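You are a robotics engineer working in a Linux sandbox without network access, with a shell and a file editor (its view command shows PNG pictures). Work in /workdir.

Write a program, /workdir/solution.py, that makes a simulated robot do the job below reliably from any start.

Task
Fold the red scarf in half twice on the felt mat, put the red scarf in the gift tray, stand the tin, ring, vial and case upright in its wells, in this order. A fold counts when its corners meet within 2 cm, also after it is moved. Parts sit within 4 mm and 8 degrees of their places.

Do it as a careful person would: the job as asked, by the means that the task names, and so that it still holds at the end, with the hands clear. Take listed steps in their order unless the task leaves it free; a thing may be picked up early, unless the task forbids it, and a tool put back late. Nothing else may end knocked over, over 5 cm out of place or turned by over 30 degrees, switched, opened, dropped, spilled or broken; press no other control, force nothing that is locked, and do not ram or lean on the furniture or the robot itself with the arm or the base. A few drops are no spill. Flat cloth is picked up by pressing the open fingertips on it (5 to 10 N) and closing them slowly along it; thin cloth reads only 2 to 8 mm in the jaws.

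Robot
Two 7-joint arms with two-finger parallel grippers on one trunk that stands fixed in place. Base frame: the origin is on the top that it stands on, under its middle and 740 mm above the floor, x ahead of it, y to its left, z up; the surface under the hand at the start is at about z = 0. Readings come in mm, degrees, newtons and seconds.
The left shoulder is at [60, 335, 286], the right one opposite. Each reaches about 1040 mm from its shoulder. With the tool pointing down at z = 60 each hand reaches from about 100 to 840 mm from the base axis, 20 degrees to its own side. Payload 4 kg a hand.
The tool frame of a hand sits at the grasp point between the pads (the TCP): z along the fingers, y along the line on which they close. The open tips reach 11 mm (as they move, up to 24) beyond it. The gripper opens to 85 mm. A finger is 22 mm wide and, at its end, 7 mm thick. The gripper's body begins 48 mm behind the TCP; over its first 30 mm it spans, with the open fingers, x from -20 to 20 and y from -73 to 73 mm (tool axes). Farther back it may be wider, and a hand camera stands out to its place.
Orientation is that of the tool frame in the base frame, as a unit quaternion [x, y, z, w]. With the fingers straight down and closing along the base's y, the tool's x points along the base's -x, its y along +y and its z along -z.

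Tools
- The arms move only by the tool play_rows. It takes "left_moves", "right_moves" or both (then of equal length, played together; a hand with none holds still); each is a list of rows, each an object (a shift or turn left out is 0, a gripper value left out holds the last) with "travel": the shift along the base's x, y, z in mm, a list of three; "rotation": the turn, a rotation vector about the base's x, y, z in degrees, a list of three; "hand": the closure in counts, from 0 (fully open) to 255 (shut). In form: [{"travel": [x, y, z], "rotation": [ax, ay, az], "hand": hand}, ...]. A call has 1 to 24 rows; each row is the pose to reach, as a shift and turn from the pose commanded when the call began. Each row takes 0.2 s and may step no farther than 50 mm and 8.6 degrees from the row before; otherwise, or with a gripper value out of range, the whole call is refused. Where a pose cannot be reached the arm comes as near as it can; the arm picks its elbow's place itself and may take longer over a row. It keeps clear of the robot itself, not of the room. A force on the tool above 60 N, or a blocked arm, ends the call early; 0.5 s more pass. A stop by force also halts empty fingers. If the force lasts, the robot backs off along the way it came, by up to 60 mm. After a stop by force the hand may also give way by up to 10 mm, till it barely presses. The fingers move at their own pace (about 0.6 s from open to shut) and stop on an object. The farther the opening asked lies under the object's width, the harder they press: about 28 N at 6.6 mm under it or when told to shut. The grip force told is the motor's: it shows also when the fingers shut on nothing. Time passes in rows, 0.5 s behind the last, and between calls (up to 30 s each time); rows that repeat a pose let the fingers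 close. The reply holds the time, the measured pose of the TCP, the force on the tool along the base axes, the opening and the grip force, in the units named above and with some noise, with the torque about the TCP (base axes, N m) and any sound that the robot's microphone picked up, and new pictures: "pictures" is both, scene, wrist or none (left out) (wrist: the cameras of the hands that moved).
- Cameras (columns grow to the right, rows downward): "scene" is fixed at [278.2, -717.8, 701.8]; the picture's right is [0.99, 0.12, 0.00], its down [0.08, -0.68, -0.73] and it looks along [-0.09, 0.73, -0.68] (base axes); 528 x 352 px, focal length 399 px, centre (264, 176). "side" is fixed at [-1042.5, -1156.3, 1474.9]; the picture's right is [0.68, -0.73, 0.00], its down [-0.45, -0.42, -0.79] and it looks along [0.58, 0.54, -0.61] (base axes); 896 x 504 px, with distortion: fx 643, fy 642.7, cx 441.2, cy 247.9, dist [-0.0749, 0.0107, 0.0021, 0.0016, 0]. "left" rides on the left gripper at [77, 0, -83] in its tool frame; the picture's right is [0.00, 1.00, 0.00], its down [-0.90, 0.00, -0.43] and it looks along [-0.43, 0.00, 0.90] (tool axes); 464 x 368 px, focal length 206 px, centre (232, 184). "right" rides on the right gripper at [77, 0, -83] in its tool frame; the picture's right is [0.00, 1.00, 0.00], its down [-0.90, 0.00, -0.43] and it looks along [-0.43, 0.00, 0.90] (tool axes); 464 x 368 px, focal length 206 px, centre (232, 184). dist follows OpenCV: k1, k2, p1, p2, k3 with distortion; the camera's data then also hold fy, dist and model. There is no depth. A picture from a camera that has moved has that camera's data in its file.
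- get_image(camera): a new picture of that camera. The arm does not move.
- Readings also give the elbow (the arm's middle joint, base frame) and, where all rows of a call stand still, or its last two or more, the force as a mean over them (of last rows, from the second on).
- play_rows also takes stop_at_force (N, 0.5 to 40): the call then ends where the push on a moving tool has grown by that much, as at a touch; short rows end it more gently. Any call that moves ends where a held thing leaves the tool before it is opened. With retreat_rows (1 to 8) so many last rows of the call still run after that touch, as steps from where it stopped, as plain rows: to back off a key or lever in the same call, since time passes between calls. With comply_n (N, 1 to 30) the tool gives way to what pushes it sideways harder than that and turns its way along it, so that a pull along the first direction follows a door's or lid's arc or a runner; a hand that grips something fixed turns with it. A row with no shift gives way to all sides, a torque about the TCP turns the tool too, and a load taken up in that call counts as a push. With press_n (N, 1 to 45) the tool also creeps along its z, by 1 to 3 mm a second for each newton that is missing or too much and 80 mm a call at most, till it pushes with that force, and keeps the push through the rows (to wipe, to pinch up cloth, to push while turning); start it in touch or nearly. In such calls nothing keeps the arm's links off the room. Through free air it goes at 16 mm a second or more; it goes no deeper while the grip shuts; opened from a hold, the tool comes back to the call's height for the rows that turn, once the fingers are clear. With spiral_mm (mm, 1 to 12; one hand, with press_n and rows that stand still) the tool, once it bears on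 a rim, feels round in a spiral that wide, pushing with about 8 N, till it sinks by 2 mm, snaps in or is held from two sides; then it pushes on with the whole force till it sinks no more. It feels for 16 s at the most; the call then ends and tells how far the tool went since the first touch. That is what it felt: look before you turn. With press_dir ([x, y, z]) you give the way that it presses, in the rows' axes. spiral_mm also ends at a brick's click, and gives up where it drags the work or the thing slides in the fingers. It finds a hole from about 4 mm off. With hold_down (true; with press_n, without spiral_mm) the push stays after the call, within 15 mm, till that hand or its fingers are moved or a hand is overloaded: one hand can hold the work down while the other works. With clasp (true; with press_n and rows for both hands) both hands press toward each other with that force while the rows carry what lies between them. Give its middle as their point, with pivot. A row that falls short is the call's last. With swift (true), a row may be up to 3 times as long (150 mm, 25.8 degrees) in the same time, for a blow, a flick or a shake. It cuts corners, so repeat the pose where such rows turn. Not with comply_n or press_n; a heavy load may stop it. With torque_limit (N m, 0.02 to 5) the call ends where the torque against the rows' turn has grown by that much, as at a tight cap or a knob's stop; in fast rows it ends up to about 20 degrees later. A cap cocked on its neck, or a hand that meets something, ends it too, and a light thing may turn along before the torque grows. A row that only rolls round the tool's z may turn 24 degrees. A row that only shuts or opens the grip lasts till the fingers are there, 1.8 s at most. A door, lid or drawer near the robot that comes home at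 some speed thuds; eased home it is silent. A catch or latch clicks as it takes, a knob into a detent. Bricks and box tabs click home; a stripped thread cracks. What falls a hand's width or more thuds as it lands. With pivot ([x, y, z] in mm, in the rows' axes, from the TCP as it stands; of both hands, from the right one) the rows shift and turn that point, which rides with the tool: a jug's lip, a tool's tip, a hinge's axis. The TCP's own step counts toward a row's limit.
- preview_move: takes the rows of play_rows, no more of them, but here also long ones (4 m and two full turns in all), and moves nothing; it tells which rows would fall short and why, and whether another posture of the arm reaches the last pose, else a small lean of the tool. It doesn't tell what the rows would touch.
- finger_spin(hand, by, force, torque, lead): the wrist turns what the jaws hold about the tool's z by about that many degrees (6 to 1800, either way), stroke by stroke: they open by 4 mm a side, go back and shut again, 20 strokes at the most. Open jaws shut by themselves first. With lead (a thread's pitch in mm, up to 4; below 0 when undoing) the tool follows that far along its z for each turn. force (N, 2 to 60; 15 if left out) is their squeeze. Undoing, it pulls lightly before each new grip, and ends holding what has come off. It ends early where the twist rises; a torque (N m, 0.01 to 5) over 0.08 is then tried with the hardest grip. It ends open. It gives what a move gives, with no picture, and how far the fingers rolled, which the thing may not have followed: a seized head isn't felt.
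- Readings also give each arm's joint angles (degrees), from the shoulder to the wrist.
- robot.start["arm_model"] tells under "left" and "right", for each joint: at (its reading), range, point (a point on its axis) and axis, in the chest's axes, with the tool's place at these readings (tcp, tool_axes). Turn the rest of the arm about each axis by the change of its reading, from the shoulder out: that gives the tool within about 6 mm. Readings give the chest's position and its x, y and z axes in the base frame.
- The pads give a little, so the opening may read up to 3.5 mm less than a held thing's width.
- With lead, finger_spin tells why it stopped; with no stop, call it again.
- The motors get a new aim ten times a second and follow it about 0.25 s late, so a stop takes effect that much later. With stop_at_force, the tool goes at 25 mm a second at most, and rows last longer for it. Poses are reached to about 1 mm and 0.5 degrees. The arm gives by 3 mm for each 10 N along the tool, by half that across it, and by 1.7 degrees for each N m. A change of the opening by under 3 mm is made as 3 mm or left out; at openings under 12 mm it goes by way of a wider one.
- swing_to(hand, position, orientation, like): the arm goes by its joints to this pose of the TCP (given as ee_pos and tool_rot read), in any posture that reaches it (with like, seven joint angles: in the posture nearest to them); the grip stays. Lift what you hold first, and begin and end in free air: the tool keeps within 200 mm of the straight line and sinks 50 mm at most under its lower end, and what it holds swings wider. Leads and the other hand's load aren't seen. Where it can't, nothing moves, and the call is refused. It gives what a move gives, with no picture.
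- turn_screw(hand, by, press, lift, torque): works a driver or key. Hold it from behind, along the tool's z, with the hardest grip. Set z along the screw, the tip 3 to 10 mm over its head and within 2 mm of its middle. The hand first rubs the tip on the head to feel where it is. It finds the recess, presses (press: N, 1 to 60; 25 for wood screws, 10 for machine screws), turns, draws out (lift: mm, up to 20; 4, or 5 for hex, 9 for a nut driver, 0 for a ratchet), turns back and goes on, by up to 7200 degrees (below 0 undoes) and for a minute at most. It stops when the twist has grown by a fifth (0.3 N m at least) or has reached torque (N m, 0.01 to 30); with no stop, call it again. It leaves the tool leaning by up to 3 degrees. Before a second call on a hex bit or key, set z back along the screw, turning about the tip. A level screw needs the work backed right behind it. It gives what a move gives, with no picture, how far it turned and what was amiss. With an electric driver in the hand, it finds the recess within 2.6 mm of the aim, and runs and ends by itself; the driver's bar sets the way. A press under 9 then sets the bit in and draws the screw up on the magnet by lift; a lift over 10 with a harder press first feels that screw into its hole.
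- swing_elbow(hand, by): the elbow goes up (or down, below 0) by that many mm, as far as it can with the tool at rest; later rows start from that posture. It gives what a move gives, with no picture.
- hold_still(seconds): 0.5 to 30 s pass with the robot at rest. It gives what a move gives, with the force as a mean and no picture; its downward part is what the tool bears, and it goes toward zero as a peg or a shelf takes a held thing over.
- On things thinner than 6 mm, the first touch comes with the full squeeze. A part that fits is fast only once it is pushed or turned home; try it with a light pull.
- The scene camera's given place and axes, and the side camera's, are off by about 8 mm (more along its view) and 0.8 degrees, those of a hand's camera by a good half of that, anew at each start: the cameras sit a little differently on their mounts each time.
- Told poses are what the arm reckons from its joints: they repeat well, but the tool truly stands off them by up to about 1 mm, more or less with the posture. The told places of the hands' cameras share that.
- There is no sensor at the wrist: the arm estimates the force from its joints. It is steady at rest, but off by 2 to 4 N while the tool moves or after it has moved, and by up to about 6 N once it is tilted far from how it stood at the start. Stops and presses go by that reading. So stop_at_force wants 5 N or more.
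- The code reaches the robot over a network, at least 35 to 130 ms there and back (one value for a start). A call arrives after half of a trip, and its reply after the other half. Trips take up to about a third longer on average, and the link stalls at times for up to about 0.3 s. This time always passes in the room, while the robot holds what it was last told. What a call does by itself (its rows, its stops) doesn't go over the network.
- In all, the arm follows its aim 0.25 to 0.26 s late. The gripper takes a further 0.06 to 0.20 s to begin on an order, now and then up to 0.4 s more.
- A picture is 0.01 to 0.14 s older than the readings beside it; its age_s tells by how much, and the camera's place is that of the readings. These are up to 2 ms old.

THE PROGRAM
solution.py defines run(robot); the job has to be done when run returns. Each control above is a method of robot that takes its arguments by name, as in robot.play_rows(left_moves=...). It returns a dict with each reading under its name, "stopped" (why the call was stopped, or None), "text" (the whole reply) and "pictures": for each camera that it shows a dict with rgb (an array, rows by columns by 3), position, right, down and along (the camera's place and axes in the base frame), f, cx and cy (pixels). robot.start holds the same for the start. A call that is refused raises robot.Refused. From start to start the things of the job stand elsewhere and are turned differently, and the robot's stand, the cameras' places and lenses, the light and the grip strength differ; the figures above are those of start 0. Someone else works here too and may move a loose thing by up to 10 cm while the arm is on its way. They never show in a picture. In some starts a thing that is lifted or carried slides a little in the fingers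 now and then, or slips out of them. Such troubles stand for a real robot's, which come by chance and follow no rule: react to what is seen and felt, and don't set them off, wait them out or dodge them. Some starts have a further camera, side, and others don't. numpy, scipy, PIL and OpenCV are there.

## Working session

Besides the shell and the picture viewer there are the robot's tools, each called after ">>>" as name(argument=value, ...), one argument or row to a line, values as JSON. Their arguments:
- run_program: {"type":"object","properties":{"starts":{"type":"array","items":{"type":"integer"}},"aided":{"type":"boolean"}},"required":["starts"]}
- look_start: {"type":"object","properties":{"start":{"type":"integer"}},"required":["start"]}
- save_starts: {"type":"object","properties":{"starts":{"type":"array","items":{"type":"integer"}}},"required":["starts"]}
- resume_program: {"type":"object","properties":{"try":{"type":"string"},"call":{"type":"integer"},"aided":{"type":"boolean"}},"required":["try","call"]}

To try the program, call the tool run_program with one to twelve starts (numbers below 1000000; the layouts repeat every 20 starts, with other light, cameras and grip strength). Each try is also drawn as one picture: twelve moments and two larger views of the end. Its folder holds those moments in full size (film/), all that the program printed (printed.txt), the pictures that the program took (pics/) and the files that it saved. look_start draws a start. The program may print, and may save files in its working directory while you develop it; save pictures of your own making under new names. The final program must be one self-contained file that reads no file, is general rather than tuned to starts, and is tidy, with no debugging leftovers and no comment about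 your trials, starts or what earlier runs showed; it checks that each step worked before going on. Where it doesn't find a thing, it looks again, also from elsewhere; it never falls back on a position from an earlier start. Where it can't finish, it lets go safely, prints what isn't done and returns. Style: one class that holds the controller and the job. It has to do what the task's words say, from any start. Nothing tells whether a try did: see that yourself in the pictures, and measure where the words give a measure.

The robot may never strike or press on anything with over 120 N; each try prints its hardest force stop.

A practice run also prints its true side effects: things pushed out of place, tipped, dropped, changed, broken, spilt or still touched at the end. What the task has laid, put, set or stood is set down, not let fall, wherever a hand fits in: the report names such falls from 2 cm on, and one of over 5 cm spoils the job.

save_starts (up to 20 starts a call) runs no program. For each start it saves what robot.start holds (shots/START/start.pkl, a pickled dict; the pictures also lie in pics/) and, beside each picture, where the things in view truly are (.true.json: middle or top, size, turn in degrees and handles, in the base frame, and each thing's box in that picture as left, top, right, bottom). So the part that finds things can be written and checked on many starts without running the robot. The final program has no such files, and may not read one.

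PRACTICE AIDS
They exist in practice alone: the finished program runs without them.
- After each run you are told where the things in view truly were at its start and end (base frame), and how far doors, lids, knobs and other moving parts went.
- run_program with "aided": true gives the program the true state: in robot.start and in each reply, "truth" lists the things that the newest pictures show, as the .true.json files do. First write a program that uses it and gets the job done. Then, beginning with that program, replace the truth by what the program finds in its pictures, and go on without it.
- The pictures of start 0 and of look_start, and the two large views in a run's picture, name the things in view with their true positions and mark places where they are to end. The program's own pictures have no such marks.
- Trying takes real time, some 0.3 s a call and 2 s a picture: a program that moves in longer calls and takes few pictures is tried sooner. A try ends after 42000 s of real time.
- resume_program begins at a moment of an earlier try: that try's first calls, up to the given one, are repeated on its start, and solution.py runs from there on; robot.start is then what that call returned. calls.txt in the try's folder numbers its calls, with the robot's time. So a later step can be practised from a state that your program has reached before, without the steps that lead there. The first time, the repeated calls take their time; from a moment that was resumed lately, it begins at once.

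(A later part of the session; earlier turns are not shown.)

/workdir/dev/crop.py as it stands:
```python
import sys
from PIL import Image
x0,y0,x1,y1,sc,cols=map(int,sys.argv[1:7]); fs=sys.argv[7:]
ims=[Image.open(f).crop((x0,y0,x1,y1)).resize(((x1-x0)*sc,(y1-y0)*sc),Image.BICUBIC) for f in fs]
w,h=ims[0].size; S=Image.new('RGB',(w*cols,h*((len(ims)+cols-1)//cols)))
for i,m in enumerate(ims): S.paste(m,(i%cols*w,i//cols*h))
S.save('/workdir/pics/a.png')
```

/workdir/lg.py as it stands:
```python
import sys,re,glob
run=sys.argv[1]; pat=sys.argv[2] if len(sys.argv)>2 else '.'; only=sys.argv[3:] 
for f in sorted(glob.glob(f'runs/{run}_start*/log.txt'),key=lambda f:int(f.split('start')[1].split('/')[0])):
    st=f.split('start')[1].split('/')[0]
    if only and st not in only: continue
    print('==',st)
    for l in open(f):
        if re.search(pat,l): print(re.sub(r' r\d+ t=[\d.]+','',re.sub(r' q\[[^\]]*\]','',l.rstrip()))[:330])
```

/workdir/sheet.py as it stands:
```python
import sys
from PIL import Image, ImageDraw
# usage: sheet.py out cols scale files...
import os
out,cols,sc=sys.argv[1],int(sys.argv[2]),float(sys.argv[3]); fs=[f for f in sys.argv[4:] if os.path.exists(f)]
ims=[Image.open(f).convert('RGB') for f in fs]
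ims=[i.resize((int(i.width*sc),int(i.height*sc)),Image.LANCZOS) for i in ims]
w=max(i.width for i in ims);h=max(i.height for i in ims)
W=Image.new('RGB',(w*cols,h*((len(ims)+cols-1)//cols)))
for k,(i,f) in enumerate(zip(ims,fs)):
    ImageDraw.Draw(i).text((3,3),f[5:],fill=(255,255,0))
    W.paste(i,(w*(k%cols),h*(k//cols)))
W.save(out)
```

>>> run_program(
  starts=[0,20,40,60,80,100,120,140,160,180,200,220],
  aided=true,
)

```text
start 0: the program ran to its end; ended at 136 s after 65 calls; force stops 0; side effects: none; picture: runs/036_start0/film.png
truly, at the start (base frame, mm): red scarf middle [400.0, 353.0, 3.0], its own corners [[220.0, 533.0, 3.0], [220.0, 173.0, 3.0], [580.0, 173.0, 3.0], [580.0, 533.0, 3.0]], 100% lying open; felt mat top [460.0, 373.0, 3.0], turned 90.0 degrees; gift tray top [292.0, -37.0, 4.0], turned 90.0 degrees; hair pin tin middle [81.0, -224.0, 13.0], turned -163.0 degrees; wooden scarf ring middle [187.0, -309.0, 13.0], turned 4.0 degrees; glitter vial middle [101.0, -143.0, 21.0], turned -26.0 degrees; brooch case middle [392.0, -306.0, 15.0], turned -133.0 degrees; small wicker basket middle [504.0, -78.0, 20.0], turned -91.0 degrees; gift tray middle [292.0, -77.0, 15.0], turned -90.0 degrees; bare hair stick middle [232.0, -446.0, 22.0], turned -90.0 degrees
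truly, at the end (base frame, mm): red scarf middle [389.0, 226.0, 10.0], its own corners [[466.0, 151.0, 5.0], [451.0, 160.0, 4.0], [455.0, 157.0, 6.0], [456.0, 155.0, 6.0]], 22% lying open; felt mat top [460.0, 373.0, 3.0], turned 90.0 degrees; gift tray top [292.0, -37.0, 4.0], turned 90.0 degrees; hair pin tin middle [81.0, -224.0, 13.0], turned -163.0 degrees; wooden scarf ring middle [187.0, -309.0, 13.0], turned 4.0 degrees; glitter vial middle [101.0, -143.0, 21.0], turned -26.0 degrees; brooch case middle [392.0, -306.0, 15.0], turned -133.0 degrees; small wicker basket middle [504.0, -78.0, 20.0], turned -91.0 degrees; gift tray middle [292.0, -77.0, 15.0], turned -90.0 degrees; folded teal t-shirt middle [345.0, 768.0, 31.0], turned -89.0 degrees; folded teal t-shirt middle [355.0, 772.0, 10.0], turned -91.0 degrees

start 20: the program ran to its end; ended at 157 s after 70 calls; force stops 0; side effects: none; picture: runs/036_start20/film.png
truly, at the start (base frame, mm): red scarf middle [400.0, 353.0, 3.0], its own corners [[220.0, 533.0, 3.0], [220.0, 173.0, 3.0], [580.0, 173.0, 3.0], [580.0, 533.0, 3.0]], 100% lying open; felt mat top [460.0, 373.0, 3.0], turned 90.0 degrees; gift tray top [292.0, -38.0, 4.0], turned 90.0 degrees; hair pin tin middle [81.0, -224.0, 13.0], turned -163.0 degrees; wooden scarf ring middle [187.0, -309.0, 13.0], turned 4.0 degrees; glitter vial middle [101.0, -143.0, 21.0], turned -26.0 degrees; brooch case middle [392.0, -306.0, 15.0], turned -133.0 degrees; small wicker basket middle [504.0, -79.0, 20.0], turned -91.0 degrees; gift tray middle [292.0, -78.0, 15.0], turned -90.0 degrees; hair stick pattern card middle [619.0, -645.0, 133.0], turned -90.0 degrees; bare hair stick middle [232.0, -447.0, 22.0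], turned -90.0 degrees; bare hair stick middle [232.0, -485.0, 22.0], turned -90.0 degrees
truly, at the end (base frame, mm): red scarf middle [316.0, -62.0, 9.0], its own corners [[364.0, -98.0, 24.0], [357.0, -114.0, 9.0], [364.0, -100.0, 16.0], [351.0, -112.0, 16.0]], 20% lying open; felt mat top [460.0, 373.0, 3.0], turned 90.0 degrees; gift tray top [292.0, -38.0, 4.0], turned 90.0 degrees; hair pin tin middle [81.0, -224.0, 13.0], turned -163.0 degrees; wooden scarf ring middle [187.0, -309.0, 13.0], turned 4.0 degrees; glitter vial middle [101.0, -143.0, 21.0], turned -26.0 degrees; brooch case middle [392.0, -306.0, 15.0], turned -133.0 degrees; gift tray middle [292.0, -78.0, 15.0], turned -90.0 degrees; small wicker basket middle [504.0, -79.0, 20.0], turned -91.0 degrees; folded teal t-shirt middle [345.0, 768.0, 31.0], turned -89.0 degrees; folded teal t-shirt middle [355.0, 772.0, 10.0], turned -91.0 degrees; bare hair stick middle [232.0, -447.0, 22.0], turned -90.0 degrees

start 40: the program ran to its end; ended at 145 s after 65 calls; force stops 0; side effects: none; picture: runs/036_start40/film.png
truly, at the start (base frame, mm): red scarf middle [400.0, 353.0, 3.0], its own corners [[220.0, 533.0, 3.0], [220.0, 173.0, 3.0], [580.0, 173.0, 3.0], [580.0, 533.0, 3.0]], 100% lying open; felt mat top [460.0, 373.0, 3.0], turned 90.0 degrees; gift tray top [292.0, -37.0, 4.0], turned 90.0 degrees; hair pin tin middle [81.0, -224.0, 13.0], turned -163.0 degrees; wooden scarf ring middle [187.0, -309.0, 13.0], turned 4.0 degrees; glitter vial middle [101.0, -143.0, 21.0], turned -26.0 degrees; brooch case middle [392.0, -306.0, 15.0], turned -133.0 degrees; small wicker basket middle [504.0, -78.0, 20.0], turned -91.0 degrees; gift tray middle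 [292.0, -77.0, 15.0], turned -90.0 degrees
truly, at the end (base frame, mm): red scarf middle [325.0, -65.0, 12.0], its own corners [[352.0, -119.0, 11.0], [371.0, -94.0, 4.0], [358.0, -125.0, 17.0], [356.0, -105.0, 9.0]], 18% lying open; felt mat top [460.0, 373.0, 3.0], turned 90.0 degrees; gift tray top [292.0, -37.0, 4.0], turned 90.0 degrees; hair pin tin middle [81.0, -224.0, 13.0], turned -163.0 degrees; wooden scarf ring middle [187.0, -309.0, 13.0], turned 4.0 degrees; glitter vial middle [101.0, -143.0, 21.0], turned -26.0 degrees; brooch case middle [392.0, -306.0, 15.0], turned -133.0 degrees; gift tray middle [292.0, -77.0, 15.0], turned -90.0 degrees; small wicker basket middle [504.0, -78.0, 20.0], turned -91.0 degrees; folded teal t-shirt middle [345.0, 768.0, 31.0], turned -89.0 degrees; folded teal t-shirt middle [355.0, 772.0, 10.0], turned -91.0 degrees; bare hair stick middle [232.0, -446.0, 22.0], turned -90.0 degrees

start 60: the program ran to its end; ended at 116 s after 49 calls; force stops 0; side effects: none; picture: runs/036_start60/film.png
truly, at the start (base frame, mm): red scarf middle [400.0, 353.0, 3.0], its own corners [[220.0, 533.0, 3.0], [220.0, 173.0, 3.0], [580.0, 173.0, 3.0], [580.0, 533.0, 3.0]], 100% lying open; felt mat top [460.0, 373.0, 3.0], turned 90.0 degrees; gift tray top [292.0, -38.0, 4.0], turned 90.0 degrees; hair pin tin middle [81.0, -224.0, 13.0], turned -163.0 degrees; wooden scarf ring middle [187.0, -309.0, 13.0], turned 4.0 degrees; glitter vial middle [101.0, -143.0, 21.0], turned -26.0 degrees; brooch case middle [392.0, -306.0, 15.0], turned -133.0 degrees; small wicker basket middle [504.0, -79.0, 20.0], turned -91.0 degrees; gift tray middle [292.0, -78.0, 15.0], turned -90.0 degrees; hair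 stick pattern card middle [619.0, -645.0, 133.0], turned -90.0 degrees; bare hair stick middle [232.0, -447.0, 22.0], turned -90.0 degrees; bare hair stick middle [232.0, -485.0, 22.0], turned -90.0 degrees; stick rest middle [210.0, -485.0, 11.0], turned -90.0 degrees
truly, at the end (base frame, mm): red scarf middle [308.0, -53.0, 14.0], its own corners [[375.0, -116.0, 23.0], [361.0, -103.0, 10.0], [362.0, -118.0, 12.0], [361.0, -105.0, 15.0]], 19% lying open; felt mat top [460.0, 373.0, 3.0], turned 90.0 degrees; gift tray top [292.0, -38.0, 4.0], turned 90.0 degrees; hair pin tin middle [81.0, -224.0, 13.0], turned -163.0 degrees; wooden scarf ring middle [187.0, -309.0, 13.0], turned 4.0 degrees; glitter vial middle [101.0, -143.0, 21.0], turned -26.0 degrees; brooch case middle [392.0, -306.0, 15.0], turned -133.0 degrees; gift tray middle [292.0, -78.0, 15.0], turned -90.0 degrees; small wicker basket middle [504.0, -79.0, 20.0], turned -91.0 degrees; folded teal t-shirt middle [345.0, 768.0, 31.0], turned -89.0 degrees; folded teal t-shirt middle [355.0, 772.0, 10.0], turned -91.0 degrees; bare hair stick middle [232.0, -447.0, 22.0], turned -90.0 degrees

start 80: the program ran to its end; ended at 108 s after 45 calls; force stops 0; side effects: none; picture: runs/036_start80/film.png
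truly, at the start (base frame, mm): red scarf middle [400.0, 353.0, 3.0], its own corners [[220.0, 533.0, 3.0], [220.0, 173.0, 3.0], [580.0, 173.0, 3.0], [580.0, 533.0, 3.0]], 100% lying open; felt mat top [460.0, 373.0, 3.0], turned 90.0 degrees; gift tray top [292.0, -37.0, 4.0], turned 90.0 degrees; hair pin tin middle [81.0, -224.0, 13.0], turned -163.0 degrees; wooden scarf ring middle [187.0, -309.0, 13.0], turned 4.0 degrees; glitter vial middle [101.0, -143.0, 21.0], turned -26.0 degrees; brooch case middle [392.0, -306.0, 15.0], turned -133.0 degrees; small wicker basket middle [504.0, -78.0, 20.0], turned -91.0 degrees; gift tray middle [292.0, -77.0, 15.0], turned -90.0 degrees; bare hair stick middle [232.0, -446.0, 22.0], turned -90.0 degrees
truly, at the end (base frame, mm): red scarf middle [295.0, -32.0, 12.0], its own corners [[359.0, -105.0, 4.0], [357.0, -101.0, 4.0], [360.0, -106.0, 6.0], [360.0, -108.0, 17.0]], 22% lying open; felt mat top [460.0, 373.0, 3.0], turned 90.0 degrees; gift tray top [292.0, -37.0, 4.0], turned 90.0 degrees; hair pin tin middle [81.0, -224.0, 13.0], turned -163.0 degrees; wooden scarf ring middle [187.0, -309.0, 13.0], turned 4.0 degrees; glitter vial middle [101.0, -143.0, 21.0], turned -26.0 degrees; brooch case middle [392.0, -306.0, 15.0], turned -133.0 degrees; gift tray middle [292.0, -77.0, 15.0], turned -90.0 degrees; small wicker basket middle [504.0, -78.0, 20.0], turned -91.0 degrees; folded teal t-shirt middle [345.0, 768.0, 31.0], turned -89.0 degrees; folded teal t-shirt middle [355.0, 772.0, 10.0], turned -91.0 degrees; bare hair stick middle [232.0, -446.0, 22.0], turned -90.0 degrees

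start 100: the program ran to its end; ended at 149 s after 71 calls; force stops 0; side effects: none; picture: runs/036_start100/film.png
truly, at the start (base frame, mm): red scarf middle [400.0, 353.0, 3.0], its own corners [[220.0, 533.0, 3.0], [220.0, 173.0, 3.0], [580.0, 173.0, 3.0], [580.0, 533.0, 3.0]], 100% lying open; felt mat top [460.0, 373.0, 3.0], turned 90.0 degrees; gift tray top [292.0, -37.0, 4.0], turned 90.0 degrees; hair pin tin middle [81.0, -224.0, 13.0], turned -163.0 degrees; wooden scarf ring middle [187.0, -309.0, 13.0], turned 4.0 degrees; glitter vial middle [101.0, -143.0, 21.0], turned -26.0 degrees; brooch case middle [392.0, -306.0, 15.0], turned -133.0 degrees; small wicker basket middle [504.0, -78.0, 20.0], turned -91.0 degrees; gift tray middle [292.0, -77.0, 15.0], turned -90.0 degrees
truly, at the end (base frame, mm): red scarf middle [327.0, -75.0, 12.0], its own corners [[368.0, -103.0, 29.0], [357.0, -114.0, 5.0], [364.0, -110.0, 18.0], [364.0, -109.0, 19.0]], 18% lying open; felt mat top [460.0, 373.0, 3.0], turned 90.0 degrees; gift tray top [292.0, -37.0, 4.0], turned 90.0 degrees; hair pin tin middle [81.0, -224.0, 13.0], turned -163.0 degrees; wooden scarf ring middle [187.0, -309.0, 13.0], turned 4.0 degrees; glitter vial middle [101.0, -143.0, 21.0], turned -26.0 degrees; brooch case middle [392.0, -306.0, 15.0], turned -133.0 degrees; gift tray middle [292.0, -77.0, 15.0], turned -90.0 degrees; small wicker basket middle [504.0, -78.0, 20.0], turned -91.0 degrees; folded teal t-shirt middle [345.0, 768.0, 31.0], turned -89.0 degrees; folded teal t-shirt middle [355.0, 772.0, 10.0], turned -91.0 degrees; bare hair stick middle [232.0, -446.0, 22.0], turned -90.0 degrees

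start 120: the program ran to its end; ended at 105 s after 39 calls; force stops 0; side effects: none; picture: runs/036_start120/film.png
truly, at the start (base frame, mm): red scarf middle [400.0, 353.0, 3.0], its own corners [[220.0, 533.0, 3.0], [220.0, 173.0, 3.0], [580.0, 173.0, 3.0], [580.0, 533.0, 3.0]], 100% lying open; felt mat top [460.0, 373.0, 3.0], turned 90.0 degrees; gift tray top [292.0, -37.0, 4.0], turned 90.0 degrees; hair pin tin middle [81.0, -224.0, 13.0], turned -163.0 degrees; wooden scarf ring middle [187.0, -309.0, 13.0], turned 4.0 degrees; glitter vial middle [101.0, -143.0, 21.0], turned -26.0 degrees; brooch case middle [392.0, -306.0, 15.0], turned -133.0 degrees; small wicker basket middle [504.0, -78.0, 20.0], turned -91.0 degrees; gift tray middle [292.0, -77.0, 15.0], turned -90.0 degrees; bare hair stick middle [232.0, -446.0, 22.0], turned -90.0 degrees
truly, at the end (base frame, mm): red scarf middle [320.0, -65.0, 11.0], its own corners [[370.0, -108.0, 6.0], [363.0, -107.0, 4.0], [357.0, -118.0, 4.0], [360.0, -116.0, 7.0]], 20% lying open; felt mat top [460.0, 373.0, 3.0], turned 90.0 degrees; gift tray top [292.0, -37.0, 4.0], turned 90.0 degrees; hair pin tin middle [81.0, -224.0, 13.0], turned -163.0 degrees; wooden scarf ring middle [187.0, -309.0, 13.0], turned 4.0 degrees; glitter vial middle [101.0, -143.0, 21.0], turned -26.0 degrees; brooch case middle [392.0, -306.0, 15.0], turned -133.0 degrees; gift tray middle [292.0, -77.0, 15.0], turned -90.0 degrees; small wicker basket middle [504.0, -78.0, 20.0], turned -91.0 degrees; folded teal t-shirt middle [345.0, 768.0, 31.0], turned -89.0 degrees; folded teal t-shirt middle [355.0, 772.0, 10.0], turned -91.0 degrees; bare hair stick middle [232.0, -446.0, 22.0], turned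 -90.0 degrees

start 140: the program ran to its end; ended at 114 s after 49 calls; force stops 0; side effects: none; picture: runs/036_start140/film.png
truly, at the start (base frame, mm): red scarf middle [400.0, 353.0, 3.0], its own corners [[220.0, 533.0, 3.0], [220.0, 173.0, 3.0], [580.0, 173.0, 3.0], [580.0, 533.0, 3.0]], 100% lying open; felt mat top [460.0, 373.0, 3.0], turned 90.0 degrees; gift tray top [292.0, -37.0, 4.0], turned 90.0 degrees; hair pin tin middle [81.0, -224.0, 13.0], turned -163.0 degrees; wooden scarf ring middle [187.0, -309.0, 13.0], turned 4.0 degrees; glitter vial middle [101.0, -143.0, 21.0], turned -26.0 degrees; brooch case middle [392.0, -306.0, 15.0], turned -133.0 degrees; small wicker basket middle [504.0, -78.0, 20.0], turned -91.0 degrees; gift tray middle [292.0, -77.0, 15.0], turned -90.0 degrees; bare hair stick middle [232.0, -446.0, 22.0], turned -90.0 degrees
truly, at the end (base frame, mm): red scarf middle [305.0, -44.0, 13.0], its own corners [[364.0, -101.0, 20.0], [359.0, -106.0, 11.0], [358.0, -110.0, 20.0], [355.0, -102.0, 27.0]], 21% lying open; felt mat top [460.0, 373.0, 3.0], turned 90.0 degrees; gift tray top [292.0, -37.0, 4.0], turned 90.0 degrees; hair pin tin middle [81.0, -224.0, 13.0], turned -163.0 degrees; wooden scarf ring middle [187.0, -309.0, 13.0], turned 4.0 degrees; glitter vial middle [101.0, -143.0, 21.0], turned -26.0 degrees; brooch case middle [392.0, -306.0, 15.0], turned -133.0 degrees; gift tray middle [292.0, -77.0, 15.0], turned -90.0 degrees; small wicker basket middle [504.0, -78.0, 20.0], turned -91.0 degrees; folded teal t-shirt middle [345.0, 768.0, 31.0], turned -89.0 degrees; folded teal t-shirt middle [355.0, 772.0, 10.0], turned -91.0 degrees; bare hair stick middle [232.0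, -446.0, 22.0], turned -90.0 degrees

start 160: the program ran to its end; ended at 119 s after 56 calls; force stops 0; side effects: none; picture: runs/036_start160/film.png
truly, at the start (base frame, mm): red scarf middle [400.0, 353.0, 3.0], its own corners [[220.0, 533.0, 3.0], [220.0, 173.0, 3.0], [580.0, 173.0, 3.0], [580.0, 533.0, 3.0]], 100% lying open; felt mat top [460.0, 373.0, 3.0], turned 90.0 degrees; gift tray top [292.0, -37.0, 4.0], turned 90.0 degrees; hair pin tin middle [81.0, -224.0, 13.0], turned -163.0 degrees; wooden scarf ring middle [187.0, -309.0, 13.0], turned 4.0 degrees; glitter vial middle [101.0, -143.0, 21.0], turned -26.0 degrees; brooch case middle [392.0, -306.0, 15.0], turned -133.0 degrees; small wicker basket middle [504.0, -78.0, 20.0], turned -91.0 degrees; gift tray middle [292.0, -77.0, 15.0], turned -90.0 degrees
truly, at the end (base frame, mm): red scarf middle [292.0, -34.0, 21.0], its own corners [[373.0, -110.0, 7.0], [319.0, -67.0, 4.0], [359.0, -102.0, 11.0], [363.0, -107.0, 7.0]], 20% lying open; felt mat top [460.0, 373.0, 3.0], turned 90.0 degrees; gift tray top [292.0, -37.0, 4.0], turned 90.0 degrees; hair pin tin middle [81.0, -224.0, 13.0], turned -163.0 degrees; wooden scarf ring middle [187.0, -309.0, 13.0], turned 4.0 degrees; glitter vial middle [101.0, -143.0, 21.0], turned -26.0 degrees; brooch case middle [392.0, -306.0, 15.0], turned -133.0 degrees; gift tray middle [292.0, -77.0, 15.0], turned -90.0 degrees; small wicker basket middle [504.0, -78.0, 20.0], turned -91.0 degrees; folded teal t-shirt middle [345.0, 768.0, 31.0], turned -89.0 degrees; folded teal t-shirt middle [355.0, 772.0, 10.0], turned -91.0 degrees; bare hair stick middle [232.0, -446.0, 22.0], turned -90.0 degrees

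start 180: the program ran to its end; ended at 57 s after 17 calls; force stops 0; side effects: none; picture: runs/036_start180/film.png
truly, at the start (base frame, mm): red scarf middle [400.0, 353.0, 3.0], its own corners [[220.0, 533.0, 3.0], [220.0, 173.0, 3.0], [580.0, 173.0, 3.0], [580.0, 533.0, 3.0]], 100% lying open; felt mat top [460.0, 373.0, 3.0], turned 90.0 degrees; gift tray top [292.0, -38.0, 4.0], turned 90.0 degrees; hair pin tin middle [81.0, -224.0, 13.0], turned -163.0 degrees; wooden scarf ring middle [187.0, -309.0, 13.0], turned 4.0 degrees; glitter vial middle [101.0, -143.0, 21.0], turned -26.0 degrees; brooch case middle [392.0, -306.0, 15.0], turned -133.0 degrees; small wicker basket middle [504.0, -79.0, 20.0], turned -91.0 degrees; gift tray middle [292.0, -78.0, 15.0], turned -90.0 degrees
truly, at the end (base frame, mm): red scarf middle [407.0, 276.0, 9.0], its own corners [[550.0, 339.0, 3.0], [461.0, 152.0, 3.0], [461.0, 138.0, 3.0], [542.0, 352.0, 3.0]], 34% lying open; felt mat top [460.0, 373.0, 3.0], turned 90.0 degrees; gift tray top [292.0, -38.0, 4.0], turned 90.0 degrees; hair pin tin middle [81.0, -224.0, 13.0], turned -163.0 degrees; wooden scarf ring middle [187.0, -309.0, 13.0], turned 4.0 degrees; glitter vial middle [101.0, -143.0, 21.0], turned -26.0 degrees; brooch case middle [392.0, -306.0, 15.0], turned -133.0 degrees; small wicker basket middle [504.0, -79.0, 20.0], turned -91.0 degrees; gift tray middle [292.0, -78.0, 15.0], turned -90.0 degrees; bare hair stick middle [232.0, -447.0, 22.0], turned -90.0 degrees

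start 200: the program ran to its end; ended at 109 s after 39 calls; force stops 0; side effects: none; picture: runs/036_start200/film.png
truly, at the start (base frame, mm): red scarf middle [400.0, 353.0, 3.0], its own corners [[220.0, 533.0, 3.0], [220.0, 173.0, 3.0], [580.0, 173.0, 3.0], [580.0, 533.0, 3.0]], 100% lying open; felt mat top [460.0, 373.0, 3.0], turned 90.0 degrees; gift tray top [292.0, -37.0, 4.0], turned 90.0 degrees; hair pin tin middle [81.0, -224.0, 13.0], turned -163.0 degrees; wooden scarf ring middle [187.0, -309.0, 13.0], turned 4.0 degrees; glitter vial middle [101.0, -143.0, 21.0], turned -26.0 degrees; brooch case middle [392.0, -306.0, 15.0], turned -133.0 degrees; small wicker basket middle [504.0, -78.0, 20.0], turned -91.0 degrees; gift tray middle [292.0, -77.0, 15.0], turned -90.0 degrees
truly, at the end (base frame, mm): red scarf middle [320.0, -64.0, 10.0], its own corners [[363.0, -113.0, 6.0], [371.0, -101.0, 4.0], [367.0, -105.0, 4.0], [357.0, -116.0, 4.0]], 20% lying open; felt mat top [460.0, 373.0, 3.0], turned 90.0 degrees; gift tray top [292.0, -37.0, 4.0], turned 90.0 degrees; hair pin tin middle [81.0, -224.0, 13.0], turned -163.0 degrees; wooden scarf ring middle [187.0, -309.0, 13.0], turned 4.0 degrees; glitter vial middle [101.0, -143.0, 21.0], turned -26.0 degrees; brooch case middle [392.0, -306.0, 15.0], turned -133.0 degrees; gift tray middle [292.0, -77.0, 15.0], turned -90.0 degrees; small wicker basket middle [504.0, -78.0, 20.0], turned -91.0 degrees; folded teal t-shirt middle [345.0, 768.0, 31.0], turned -89.0 degrees; folded teal t-shirt middle [355.0, 772.0, 10.0], turned -91.0 degrees; bare hair stick middle [232.0, -446.0, 22.0], turned -90.0 degrees

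start 220: the program ran to its end; ended at 116 s after 47 calls; force stops 0; side effects: none; picture: runs/036_start220/film.png
truly, at the start (base frame, mm): red scarf middle [400.0, 353.0, 3.0], its own corners [[220.0, 533.0, 3.0], [220.0, 173.0, 3.0], [580.0, 173.0, 3.0], [580.0, 533.0, 3.0]], 100% lying open; felt mat top [460.0, 373.0, 3.0], turned 90.0 degrees; gift tray top [292.0, -37.0, 4.0], turned 90.0 degrees; hair pin tin middle [81.0, -224.0, 13.0], turned -163.0 degrees; wooden scarf ring middle [187.0, -309.0, 13.0], turned 4.0 degrees; glitter vial middle [101.0, -143.0, 21.0], turned -26.0 degrees; brooch case middle [392.0, -306.0, 15.0], turned -133.0 degrees; small wicker basket middle [504.0, -78.0, 20.0], turned -91.0 degrees; gift tray middle [292.0, -77.0, 15.0], turned -90.0 degrees
truly, at the end (base frame, mm): red scarf middle [306.0, -52.0, 12.0], its own corners [[372.0, -118.0, 19.0], [360.0, -110.0, 4.0], [368.0, -111.0, 6.0], [365.0, -111.0, 10.0]], 21% lying open; felt mat top [460.0, 373.0, 3.0], turned 90.0 degrees; gift tray top [292.0, -37.0, 4.0], turned 90.0 degrees; hair pin tin middle [81.0, -224.0, 13.0], turned -163.0 degrees; wooden scarf ring middle [187.0, -309.0, 13.0], turned 4.0 degrees; glitter vial middle [101.0, -143.0, 21.0], turned -26.0 degrees; brooch case middle [392.0, -306.0, 15.0], turned -133.0 degrees; gift tray middle [292.0, -77.0, 15.0], turned -90.0 degrees; small wicker basket middle [504.0, -78.0, 20.0], turned -91.0 degrees; folded teal t-shirt middle [345.0, 768.0, 31.0], turned -89.0 degrees; folded teal t-shirt middle [355.0, 772.0, 10.0], turned -91.0 degrees; bare hair stick middle [232.0, -446.0, 22.0], turned -90.0 degrees
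```

```bash
cd /workdir; python3 lg.py 036 '^R' | grep -v -E 'before|R let' | cut -c1-120; python3 sheet.py pics/a.png 4 0.8 $(for s in 0 20 40 60 80 100 120 140 160 180 200 220; do ls runs/036_start$s/v*.png | tail -1; done)
```

```text
== 0
R variant 1
R pinch {'left': 1.6, 'right': 2.0}
R top 15.0
R lay1 [-9,11] [0,10] w [1.6, 2.0]
R flip    D 16 a [-3,4,-4,3] l [1,-8,0,7] z [4,3,3,4] top 30 w 26.0
R pushed  D 30 a [13,16,9,8] l [1,-8,0,7] z [33,4,11,11] top 33 w 9.6
R strad   D 16 a [6,21,17,18] l [0,-1,-1,-1] z [12,4,8,6] top 36 w 2.0
R lifted  D 37 a [-11,-16,-1,0] l [0,1,0,0] z [44,7,40,38] top 67 w 2.0
R TEST miss [1 0 1 1]
R strad   D 16 a [6,21,16,16] l [-2,-1,-1,-2] z [3,4,7,6] top 31 w 3.6
R lifted  D 31 a [-13,-13,-1,-3] l [0,2,0,0] z [35,10,39,38] top 62 w 3.2
R TEST miss [1 0 1 1]
R strad   D 18 a [7,25,18,17] l [1,1,0,1] z [6,5,8,8] top 43 w 3.2
R lifted  D 36 a [-16,-19,-5,-7] l [1,0,0,0] z [38,7,40,40] top 73 w 3.2
R TEST miss [1 0 1 1]
== 20
R variant 2
R pinch {'left': 1.6, 'right': 2.0}
R top 17.0
R lay1 [-11,9] [-5,9] w [1.6, 2.0]
R flip    D 17 a [-2,3,-5,4] l [-4,-6,-1,11] z [4,3,4,4] top 27 w 26.0
R strad   D 22 a [8,23,8,18] l [0,2,0,-1] z [19,3,17,10] top 37 w 4.8
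R wedge   D 18 a [40,40,42,42] l [-3,3,-14,4] z [18,3,5,5] top 26 w 2.0
R lifted  D 53 a [1,-23,-18,-21] l [-1,3,-11,6] z [50,3,11,13] top 50 w 1.6
R TEST miss [1 0 0 0]
R wedge   D 21 a [62,62,62,62] l [-8,4,-11,6] z [21,4,9,11] top 26 w 2.0
R lifted  D 57 a [0,-28,1,1] l [-4,6,-7,10] z [54,5,42,44] top 57 w 2.0
R TEST miss [1 0 1 1]
R wedge   D 22 a [78,80,79,79] l [-11,4,-12,6] z [21,5,10,13] top 28 w 2.4
R lifted  D 23 a [1,2,2,2] l [-8,9,-8,10] z [54,38,43,46] top 58 w 2.4
R TEST ALL [1 1 1 1]
R hang    D 23 a [0,-1,0,-1] l [-7,9,-9,10] z [293,277,282,285] top 294 w 2.4
R TRAY    D 23 a [-93,-100,-95,-94] l [-8,8,-7,11] z [24,9,16,16] top 28 w 85.2
== 40
R variant 3
R pinch {'left': 0.4, 'right': 2.3}
R top 9.0
R pinch {'left': 0.0}
R top 18.0
R pinch {'left': 2.0}
R top 17.0
R lay1 [0,13] [-6,12] w [2.0, 2.0]
R flip    D 32 a [-2,7,-13,8] l [11,-18,4,3] z [5,3,15,5] top 37 w 26.0
R wedge   D 36 a [73,68,73,74] l [19,-16,14,5] z [10,3,22,6] top 36 w 2.0
R lifted  D 65 a [0,-29,-1,0] l [22,-14,17,9] z [41,3,53,37] top 63 w 2.0
R TEST miss [1 0 1 1]
R wedge   D 36 a [89,87,88,89] l [17,-15,14,4] z [11,4,25,10] top 36 w 2.9
R lifted  D 37 a [0,-6,-1,0] l [16,-15,14,2] z [43,34,57,42] top 65 w 2.9
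R TEST ALL [1 1 1 1]
R hang    D 38 a [-1,-5,-1,0] l [16,-15,14,2] z [282,272,297,282] top 304 w 2.9
R TRAY    D 36 a [-100,-96,-109,-93] l [16,-16,16,3] z [11,4,17,9] top 38 w 84.8
== 60
R variant 4
R pinch {'left': 1.6, 'right': 1.6}
R top 16.0
R lay1 [-5,7] [-7,7] w [1.6, 1.6]
R flip    D 22 a [-7,4,-5,8] l [-11,6,11,-5] z [3,3,4,4] top 27 w 25.5
R wedge   D 23 a [28,26,27,27] l [-13,7,10,-5] z [4,3,3,3] top 27 w 0.0
R strad   D 23 a [21,37,26,39] l [0,-2,-2,-2] z [24,8,14,16] top 38 w 3.1
R lifted  D 23 a [-14,3,-8,4] l [0,0,0,-1] z [57,42,48,50] top 69 w 3.1
R TEST ALL [1 1 1 1]
R hang    D 23 a [-14,3,-7,5] l [0,0,-1,-2] z [296,280,287,288] top 303 w 3.1
R TRAY    D 23 a [-114,-95,-106,-96] l [-4,-3,7,-1] z [23,10,12,15] top 39 w 85.3
== 80
R variant 1
R pinch {'left': 2.0, 'right': 2.0}
R top 16.0
R lay1 [-11,10] [-7,10] w [2.0, 2.0]
R flip    D 12 a [-3,6,-5,2] l [-5,-3,4,4] z [4,3,4,4] top 26 w 26.0
R pushed  D 25 a [13,11,10,8] l [-2,-1,4,5] z [27,3,3,7] top 32 w 10.4
R strad   D 18 a [19,25,18,19] l [2,2,1,2] z [7,3,9,20] top 35 w 2.0
R lifted  D 18 a [0,6,0,0] l [-1,0,-1,0] z [38,34,40,51] top 66 w 2.0
R TEST ALL [1 1 1 1]
R hang    D 18 a [1,7,0,1] l [-1,-1,0,-1] z [280,276,282,293] top 308 w 2.0
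R TRAY    D 15 a [-95,-91,-97,-98] l [1,-1,1,2] z [4,4,6,17] top 34 w 85.3
== 100
R variant 2
R pinch {'left': 1.9, 'right': 2.9}
R top 15.0
R lay1 [-5,10] [-3,10] w [1.9, 1.6]
R flip    D 14 a [-3,4,-4,3] l [1,-4,7,-3] z [4,3,4,4] top 23 w 25.6
R strad   D 18 a [8,23,13,21] l [1,1,0,0] z [13,4,5,8] top 33 w 2.6
R wedge   D 22 a [41,42,43,43] l [-7,4,-1,-2] z [22,3,8,10] top 26 w 2.6
R lifted  D 57 a [1,-24,3,2] l [-4,5,2,1] z [54,3,40,43] top 58 w 2.6
R TEST miss [1 0 1 1]
R wedge   D 26 a [59,61,61,60] l [-8,4,0,-1] z [26,3,14,15] top 31 w 2.9
R lifted  D 61 a [0,-25,2,1] l [-4,8,4,3] z [59,4,47,49] top 65 w 2.6
R TEST miss [1 0 1 1]
R wedge   D 27 a [74,77,76,76] l [-8,6,-1,-1] z [27,4,14,17] top 33 w 2.6
R lifted  D 27 a [0,2,2,1] l [-6,9,1,2] z [60,37,47,50] top 66 w 2.6
R TEST ALL [1 1 1 1]
R hang    D 28 a [-1,-1,-1,-1] l [-5,10,1,2] z [300,276,287,290] top 306 w 2.6
R TRAY    D 29 a [-100,-100,-103,-102] l [-7,8,1,0] z [29,5,18,19] top 40 w 85.1
== 120
R variant 3
R pinch {'left': 2.1, 'right': 2.1}
R top 16.0
R lay1 [-11,10] [-4,10] w [2.1, 2.1]
R flip    D 14 a [-2,4,-5,3] l [-8,-2,6,4] z [4,3,3,4] top 27 w 26.1
R wedge   D 15 a [74,74,74,74] l [-8,-4,6,4] z [8,5,4,6] top 33 w 2.4
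R lifted  D 15 a [1,1,0,0] l [-5,0,10,7] z [39,36,35,37] top 63 w 2.4
R TEST ALL [1 1 1 1]
R hang    D 14 a [0,0,0,0] l [-5,0,10,7] z [279,277,276,278] top 304 w 2.4
R TRAY    D 17 a [-105,-100,-103,-104] l [-5,-1,11,8] z [6,4,4,7] top 36 w 84.9
== 140
R variant 4
R pinch {'left': 2.1, 'right': 2.1}
R top 16.0
R lay1 [-11,10] [-3,11] w [2.1, 2.1]
R flip    D 13 a [-4,4,-4,4] l [-4,-5,5,3] z [4,3,3,4] top 27 w 26.1
R wedge   D 10 a [29,25,28,28] l [-6,-6,4,2] z [4,3,3,3] top 27 w 0.0
R strad   D 19 a [40,37,35,45] l [-1,-2,-1,1] z [22,10,21,27] top 36 w 5.1
R lifted  D 18 a [8,5,2,13] l [0,0,0,1] z [56,44,55,60] top 69 w 2.1
R TEST ALL [1 1 1 1]
R hang    D 19 a [8,4,3,13] l [0,0,0,0] z [296,284,295,301] top 309 w 2.1
R TRAY    D 17 a [-96,-96,-98,-91] l [-6,1,5,1] z [20,11,20,27] top 37 w 85.2
== 160
R variant 1
R pinch {'left': 2.0, 'right': 1.7}
R top 16.0
R lay1 [-10,9] [-5,11] w [2.0, 1.7]
R flip    D 21 a [-2,5,-6,3] l [-1,-9,-3,12] z [4,3,3,3] top 28 w 25.7
R pushed  D 27 a [12,16,9,11] l [1,-8,-2,11] z [28,4,5,3] top 33 w 10.6
R strad   D 22 a [12,31,23,22] l [2,1,2,2] z [15,4,12,6] top 38 w 1.7
R lifted  D 36 a [-7,-9,4,2] l [1,0,0,0] z [46,10,44,37] top 68 w 1.7
R TEST miss [1 0 1 1]
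R strad   D 30 a [11,40,25,20] l [3,2,3,3] z [10,3,11,7] top 39 w 2.0
R lifted  D 32 a [-15,16,-1,-6] l [0,0,0,0] z [37,32,39,35] top 63 w 2.0
R TEST ALL [1 1 1 1]
R hang    D 197 a [-15,-58,-1,-6] l [0,12,0,0] z [282,96,284,280] top 307 w 2.0
R TRAY    D 69 a [-109,-40,-93,-100] l [-6,2,-1,-1] z [7,4,11,7] top 51 w 85.1
== 180
R variant 2
R pinch {'left': 1.4, 'right': 2.2}
R top 16.0
R lay1 [-9,12] [0,12] w [1.1, 2.2]
R FAIL the scarf slipped out of the fingers
== 200
R variant 3
R pinch {'left': 1.7, 'right': 1.7}
R top 11.0
R lay1 [-10,10] [-1,10] w [1.7, 1.7]
R flip    D 21 a [-1,2,-5,4] l [5,-11,-4,10] z [4,3,3,4] top 24 w 26.3
R wedge   D 20 a [72,72,71,72] l [4,-13,-7,6] z [8,5,4,5] top 35 w 2.8
R lifted  D 21 a [-1,-1,0,0] l [7,-10,-4,11] z [38,35,35,36] top 66 w 2.8
R TEST ALL [1 1 1 1]
R hang    D 21 a [-1,0,0,-1] l [7,-10,-3,10] z [279,276,275,276] top 305 w 2.8
R TRAY    D 21 a [-104,-101,-101,-102] l [4,-11,-5,10] z [6,4,4,4] top 34 w 85.1
== 220
R variant 4
R pinch {'left': 1.6, 'right': 1.6}
R top 15.0
R lay1 [-7,8] [-6,8] w [1.6, 1.6]
R flip    D 11 a [-2,4,-5,4] l [0,-5,-1,6] z [5,3,4,4] top 25 w 25.6
R wedge   D 11 a [28,27,28,28] l [-1,-6,-2,6] z [4,3,3,4] top 26 w 0.8
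R strad   D 27 a [21,31,23,29] l [-5,-6,-5,-5] z [28,3,7,17] top 38 w 2.8
R lifted  D 26 a [-11,-1,-8,-3] l [1,1,1,1] z [58,34,37,47] top 68 w 2.4
R TEST ALL [1 1 1 1]
R hang    D 26 a [-12,-3,-9,-4] l [1,1,1,1] z [299,275,278,288] top 309 w 2.4
R TRAY    D 21 a [-114,-100,-106,-104] l [1,4,-1,1] z [19,4,6,10] top 38 w 85.2
```

View /workdir/pics/a.png

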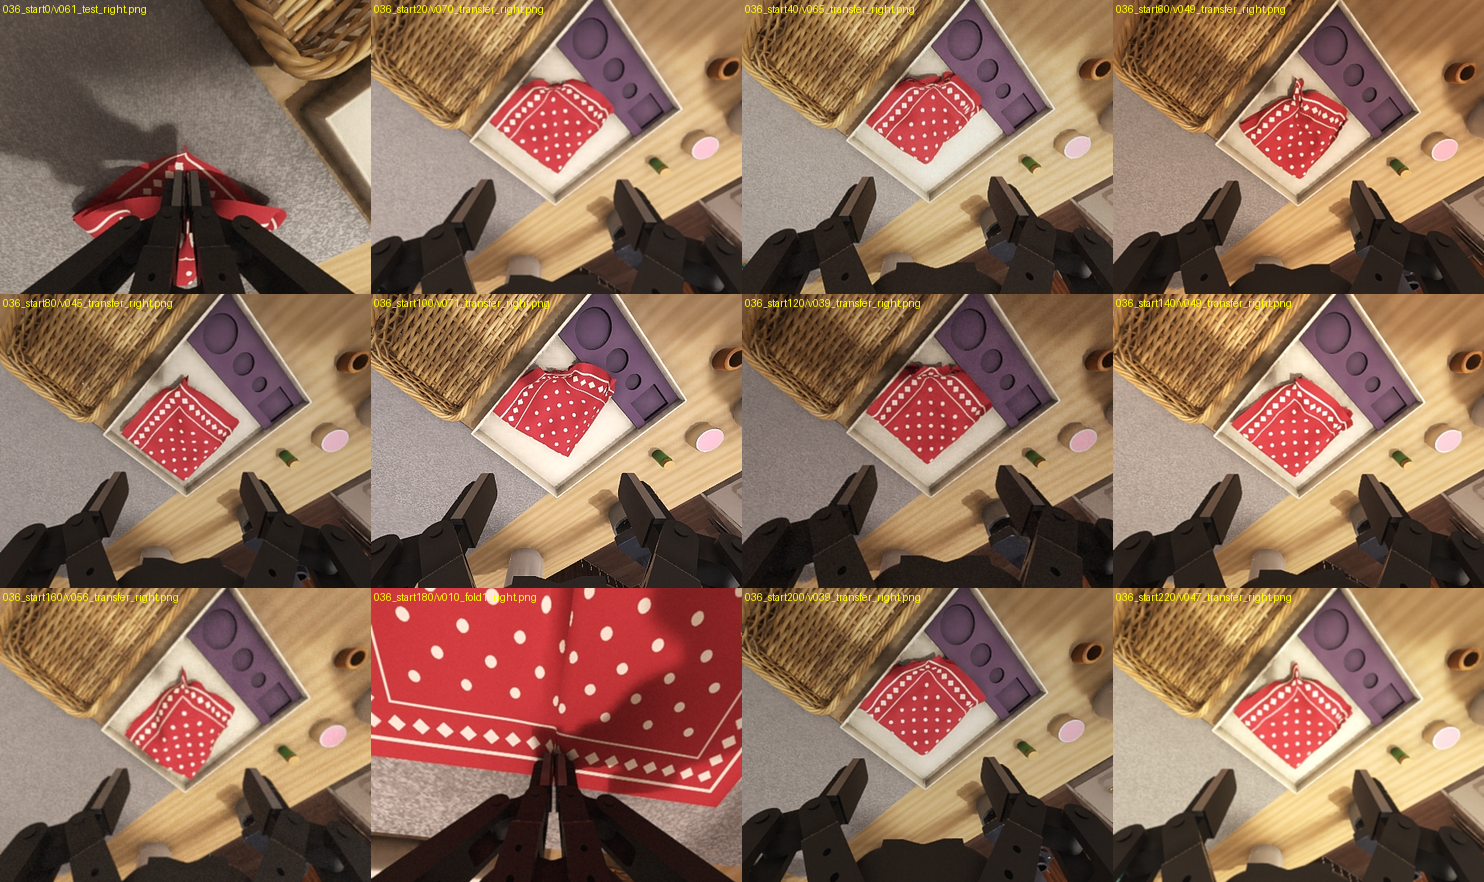

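```bash
cd /workdir
for r in 027 028 030 036; do echo $r; for f in runs/${r}_start*/log.txt; do echo -n "$(echo $f | sed 's/.*start//;s/\/.*//'): "; grep -E "^R pinch \{'(left|right)" $f | grep -E "left" | head -3 | sed "s/R pinch //;s/'left': /L/;s/'right': /R/" | tr '\n' ' '; echo; done | paste -sd' ' ; done; python3 lg.py 036 'pinch' 40 180 120 | cut -c1-250
```

```text
027
0: {L2.0, R2.0}  12: {L2.0, R2.0}  16: {L1.9, R1.9}  2: {L2.1, R2.1}  4: {L2.0, R1.5}  720:  723:  726:  730:  737:  738:  9: {L2.0, R2.0} 
028
740: {L2.0, R2.0}  760: {L0.0, R0.4} {L1.2, R2.0}  780: {L2.0, R2.0}  800: {L1.6, R1.6}  820: {L1.9, R1.5}  840: {L2.0, R2.0}  860: {L2.0, R1.6}  880: {L2.0, R1.7}  900: {L2.1, R2.1}  920: {L2.1, R2.1}  940: {L2.1, R2.1}  960: {L0.0, R1.5} {L1.5} 
030
740: {L1.7, R2.0}  760: {L0.0, R0.0} {L2.0, R2.0}  780: {L2.0, R2.0}  800: {L1.9, R1.6}  820: {L1.9, R1.5}  840: {L2.0, R2.0}  860: {L2.0, R2.0}  880: {L2.0, R2.0}  900: {L2.1, R2.1}  920: {L2.1, R2.1}  940: {L0.0, R1.3} {L1.7}  960: {L2.0, R2.0} 
036
0: {L1.6, R2.0}  100: {L1.9, R2.9}  120: {L2.1, R2.1}  140: {L2.1, R2.1}  160: {L2.0, R1.7}  180: {L1.4, R2.2}  20: {L1.6, R2.0}  200: {L1.7, R1.7}  220: {L1.6, R1.6}  40: {L0.4, R2.3} {L0.0} {L2.0}  60: {L1.6, R1.6}  80: {L2.0, R2.0} 
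== 40
[5 pinch ] l[400.4,513.7,27.3] F[-2,1,4] w33.5 g0 r[400.2,192.4,27.5] F[1,-1,3] w33.5 g1
[6 pinch ] l[401.3,514.1,26.8] F[-7,-3,42] w36.4 g8 r[401.6,192.9,26.9] F[-5,-14,36] w36.0 g8
[7 pinch ] l[400.5,514.4,28.0] F[-8,-2,41] w13.3 g9 r[403.6,197.7,28.4] F[-5,-8,41] w12.0 g8 S[[231,537,3],[235,177,3],[572,176,3],[569,536,3]] top20 op0.97
[8 pinch ] l[400.2,514.0,28.2] F[-2,2,7] w10.0 g1 r[400.9,195.8,28.2] F[-2,1,11] w10.0 g0 S[[232,537,3],[234,176,3],[566,173,3],[567,533,3]] top11 op0.96
[9 pinch ] l[400.6,513.5,27.9] F[-2,1,7] w0.4 g1 r[401.3,195.3,28.1] F[-2,-1,11] w2.3 g5 S[[237,537,3],[237,177,3],[564,173,3],[560,533,3]] top9 op0.92
R pinch {'left': 0.4, 'right': 2.3}
[13 pinch ] l[399.8,513.4,27.4] F[-2,1,3] w32.8 g1
[14 pinch ] l[401.0,513.6,26.8] F[-8,-4,41] w35.6 g9
[15 pinch ] l[400.9,514.5,28.3] F[-10,-3,42] w12.7 g10 S[[247,540,3],[239,180,3],[563,174,3],[552,534,3]] top15 op0.9
[16 pinch ] l[399.9,514.2,28.3] F[-3,1,8] w9.2 g2 S[[248,540,3],[239,180,3],[563,175,3],[549,534,3]] top15 op0.9
[17 pinch ] l[400.1,513.9,28.0] F[-4,1,7] w0.0 g2 S[[256,544,3],[239,185,3],[564,179,3],[538,537,3]] top18 op0.87
R pinch {'left': 0.0}
[21 pinch ] l[400.7,514.4,27.2] F[-1,1,4] w32.8 g0 S[[253,542,3],[239,183,3],[563,178,3],[542,536,3]] top20 op0.88
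[22 pinch ] l[401.9,514.5,26.9] F[-7,-3,41] w35.6 g8 S[[253,542,3],[239,182,3],[564,178,3],[542,537,3]] top21 op0.88
[23 pinch ] l[400.9,515.0,28.4] F[-8,-1,42] w11.6 g9 S[[265,547,3],[250,187,3],[564,181,3],[531,539,3]] top16 op0.83
[24 pinch ] l[400.1,514.8,28.3] F[-1,1,8] w8.1 g1 S[[265,547,3],[250,187,3],[564,182,3],[527,539,3]] top16 op0.83
[25 pinch ] l[400.3,514.5,28.1] F[-2,2,7] w2.0 g14 S[[270,549,3],[250,189,3],[564,183,3],[524,540,3]] top17 op0.82
R pinch {'left': 2.0}
== 120
[5 pinch ] l[399.8,513.9,27.4] F[1,1,4] w32.7 g0 r[399.8,193.1,27.4] F[0,1,1] w32.7 g0
[6 pinch ] l[400.6,514.1,26.9] F[-4,-4,41] w34.5 g7 r[401.3,192.4,26.0] F[-6,-13,36] w34.8 g8
[7 pinch ] l[400.4,514.8,28.3] F[-8,-2,41] w10.8 g8 r[402.0,197.7,27.4] F[-6,-8,41] w11.1 g7 S[[232,538,3],[233,178,3],[571,175,3],[569,535,3]] top20 op0.97
[8 pinch ] l[399.6,514.6,28.4] F[-2,1,7] w9.3 g0 r[401.2,196.6,27.6] F[2,4,10] w9.6 g0 S[[231,538,3],[234,177,3],[570,175,3],[567,535,3]] top20 op0.97
[9 pinch ] l[399.5,514.2,28.2] F[-2,-1,4] w2.1 g14 r[401.2,195.9,27.4] F[0,4,11] w2.1 g13 S[[236,538,3],[238,177,3],[564,173,3],[562,533,3]] top16 op0.92
R pinch {'left': 2.1, 'right': 2.1}
== 180
[5 pinch ] l[400.2,514.3,27.0] F[0,0,1] w33.5 g0 r[399.1,191.3,27.5] F[-2,0,2] w33.1 g0
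[6 pinch ] l[400.7,514.5,26.4] F[-4,-5,42] w37.1 g8 r[401.1,192.4,26.5] F[-5,-12,37] w36.7 g7
[7 pinch ] l[401.2,515.1,28.2] F[-6,-1,41] w13.0 g6 r[399.2,197.1,28.0] F[-6,-8,41] w13.0 g8 S[[232,539,3],[230,179,3],[568,174,3],[570,534,3]] top18 op0.97
[8 pinch ] l[400.8,514.3,28.1] F[0,0,6] w10.1 g0 r[399.6,194.2,28.0] F[0,1,9] w10.1 g0 S[[238,539,3],[233,179,3],[563,171,3],[567,531,3]] top15 op0.93
[9 pinch ] l[399.5,513.8,28.0] F[-2,1,7] w1.4 g4 r[399.3,194.3,27.8] F[-2,0,10] w2.2 g5 S[[238,538,3],[237,178,3],[558,170,3],[562,530,3]] top16 op0.92
R pinch {'left': 1.4, 'right': 2.2}
```

```bash
cd /workdir; python3 dev/crop.py 130 20 334 260 1.1 6 $(for s in 0 20 40 60 80 100 120 140 160 180 200 220; do ls runs/036_start$s/v*fold1_left.png | head -1; done) $(for s in 0 20 40 60 80 100 120 140 160 180 200 220; do ls runs/036_start$s/v*fold1_right.png | head -1; done)
```

```text
Traceback (most recent call last):
  File "/workdir/dev/crop.py", line 3, in <module>
    x0,y0,x1,y1,sc,cols=map(int,sys.argv[1:7]); fs=sys.argv[7:]
    ^^^^^^^^^^^^^^^^^^^
ValueError: invalid literal for int() with base 10: '1.1'
```

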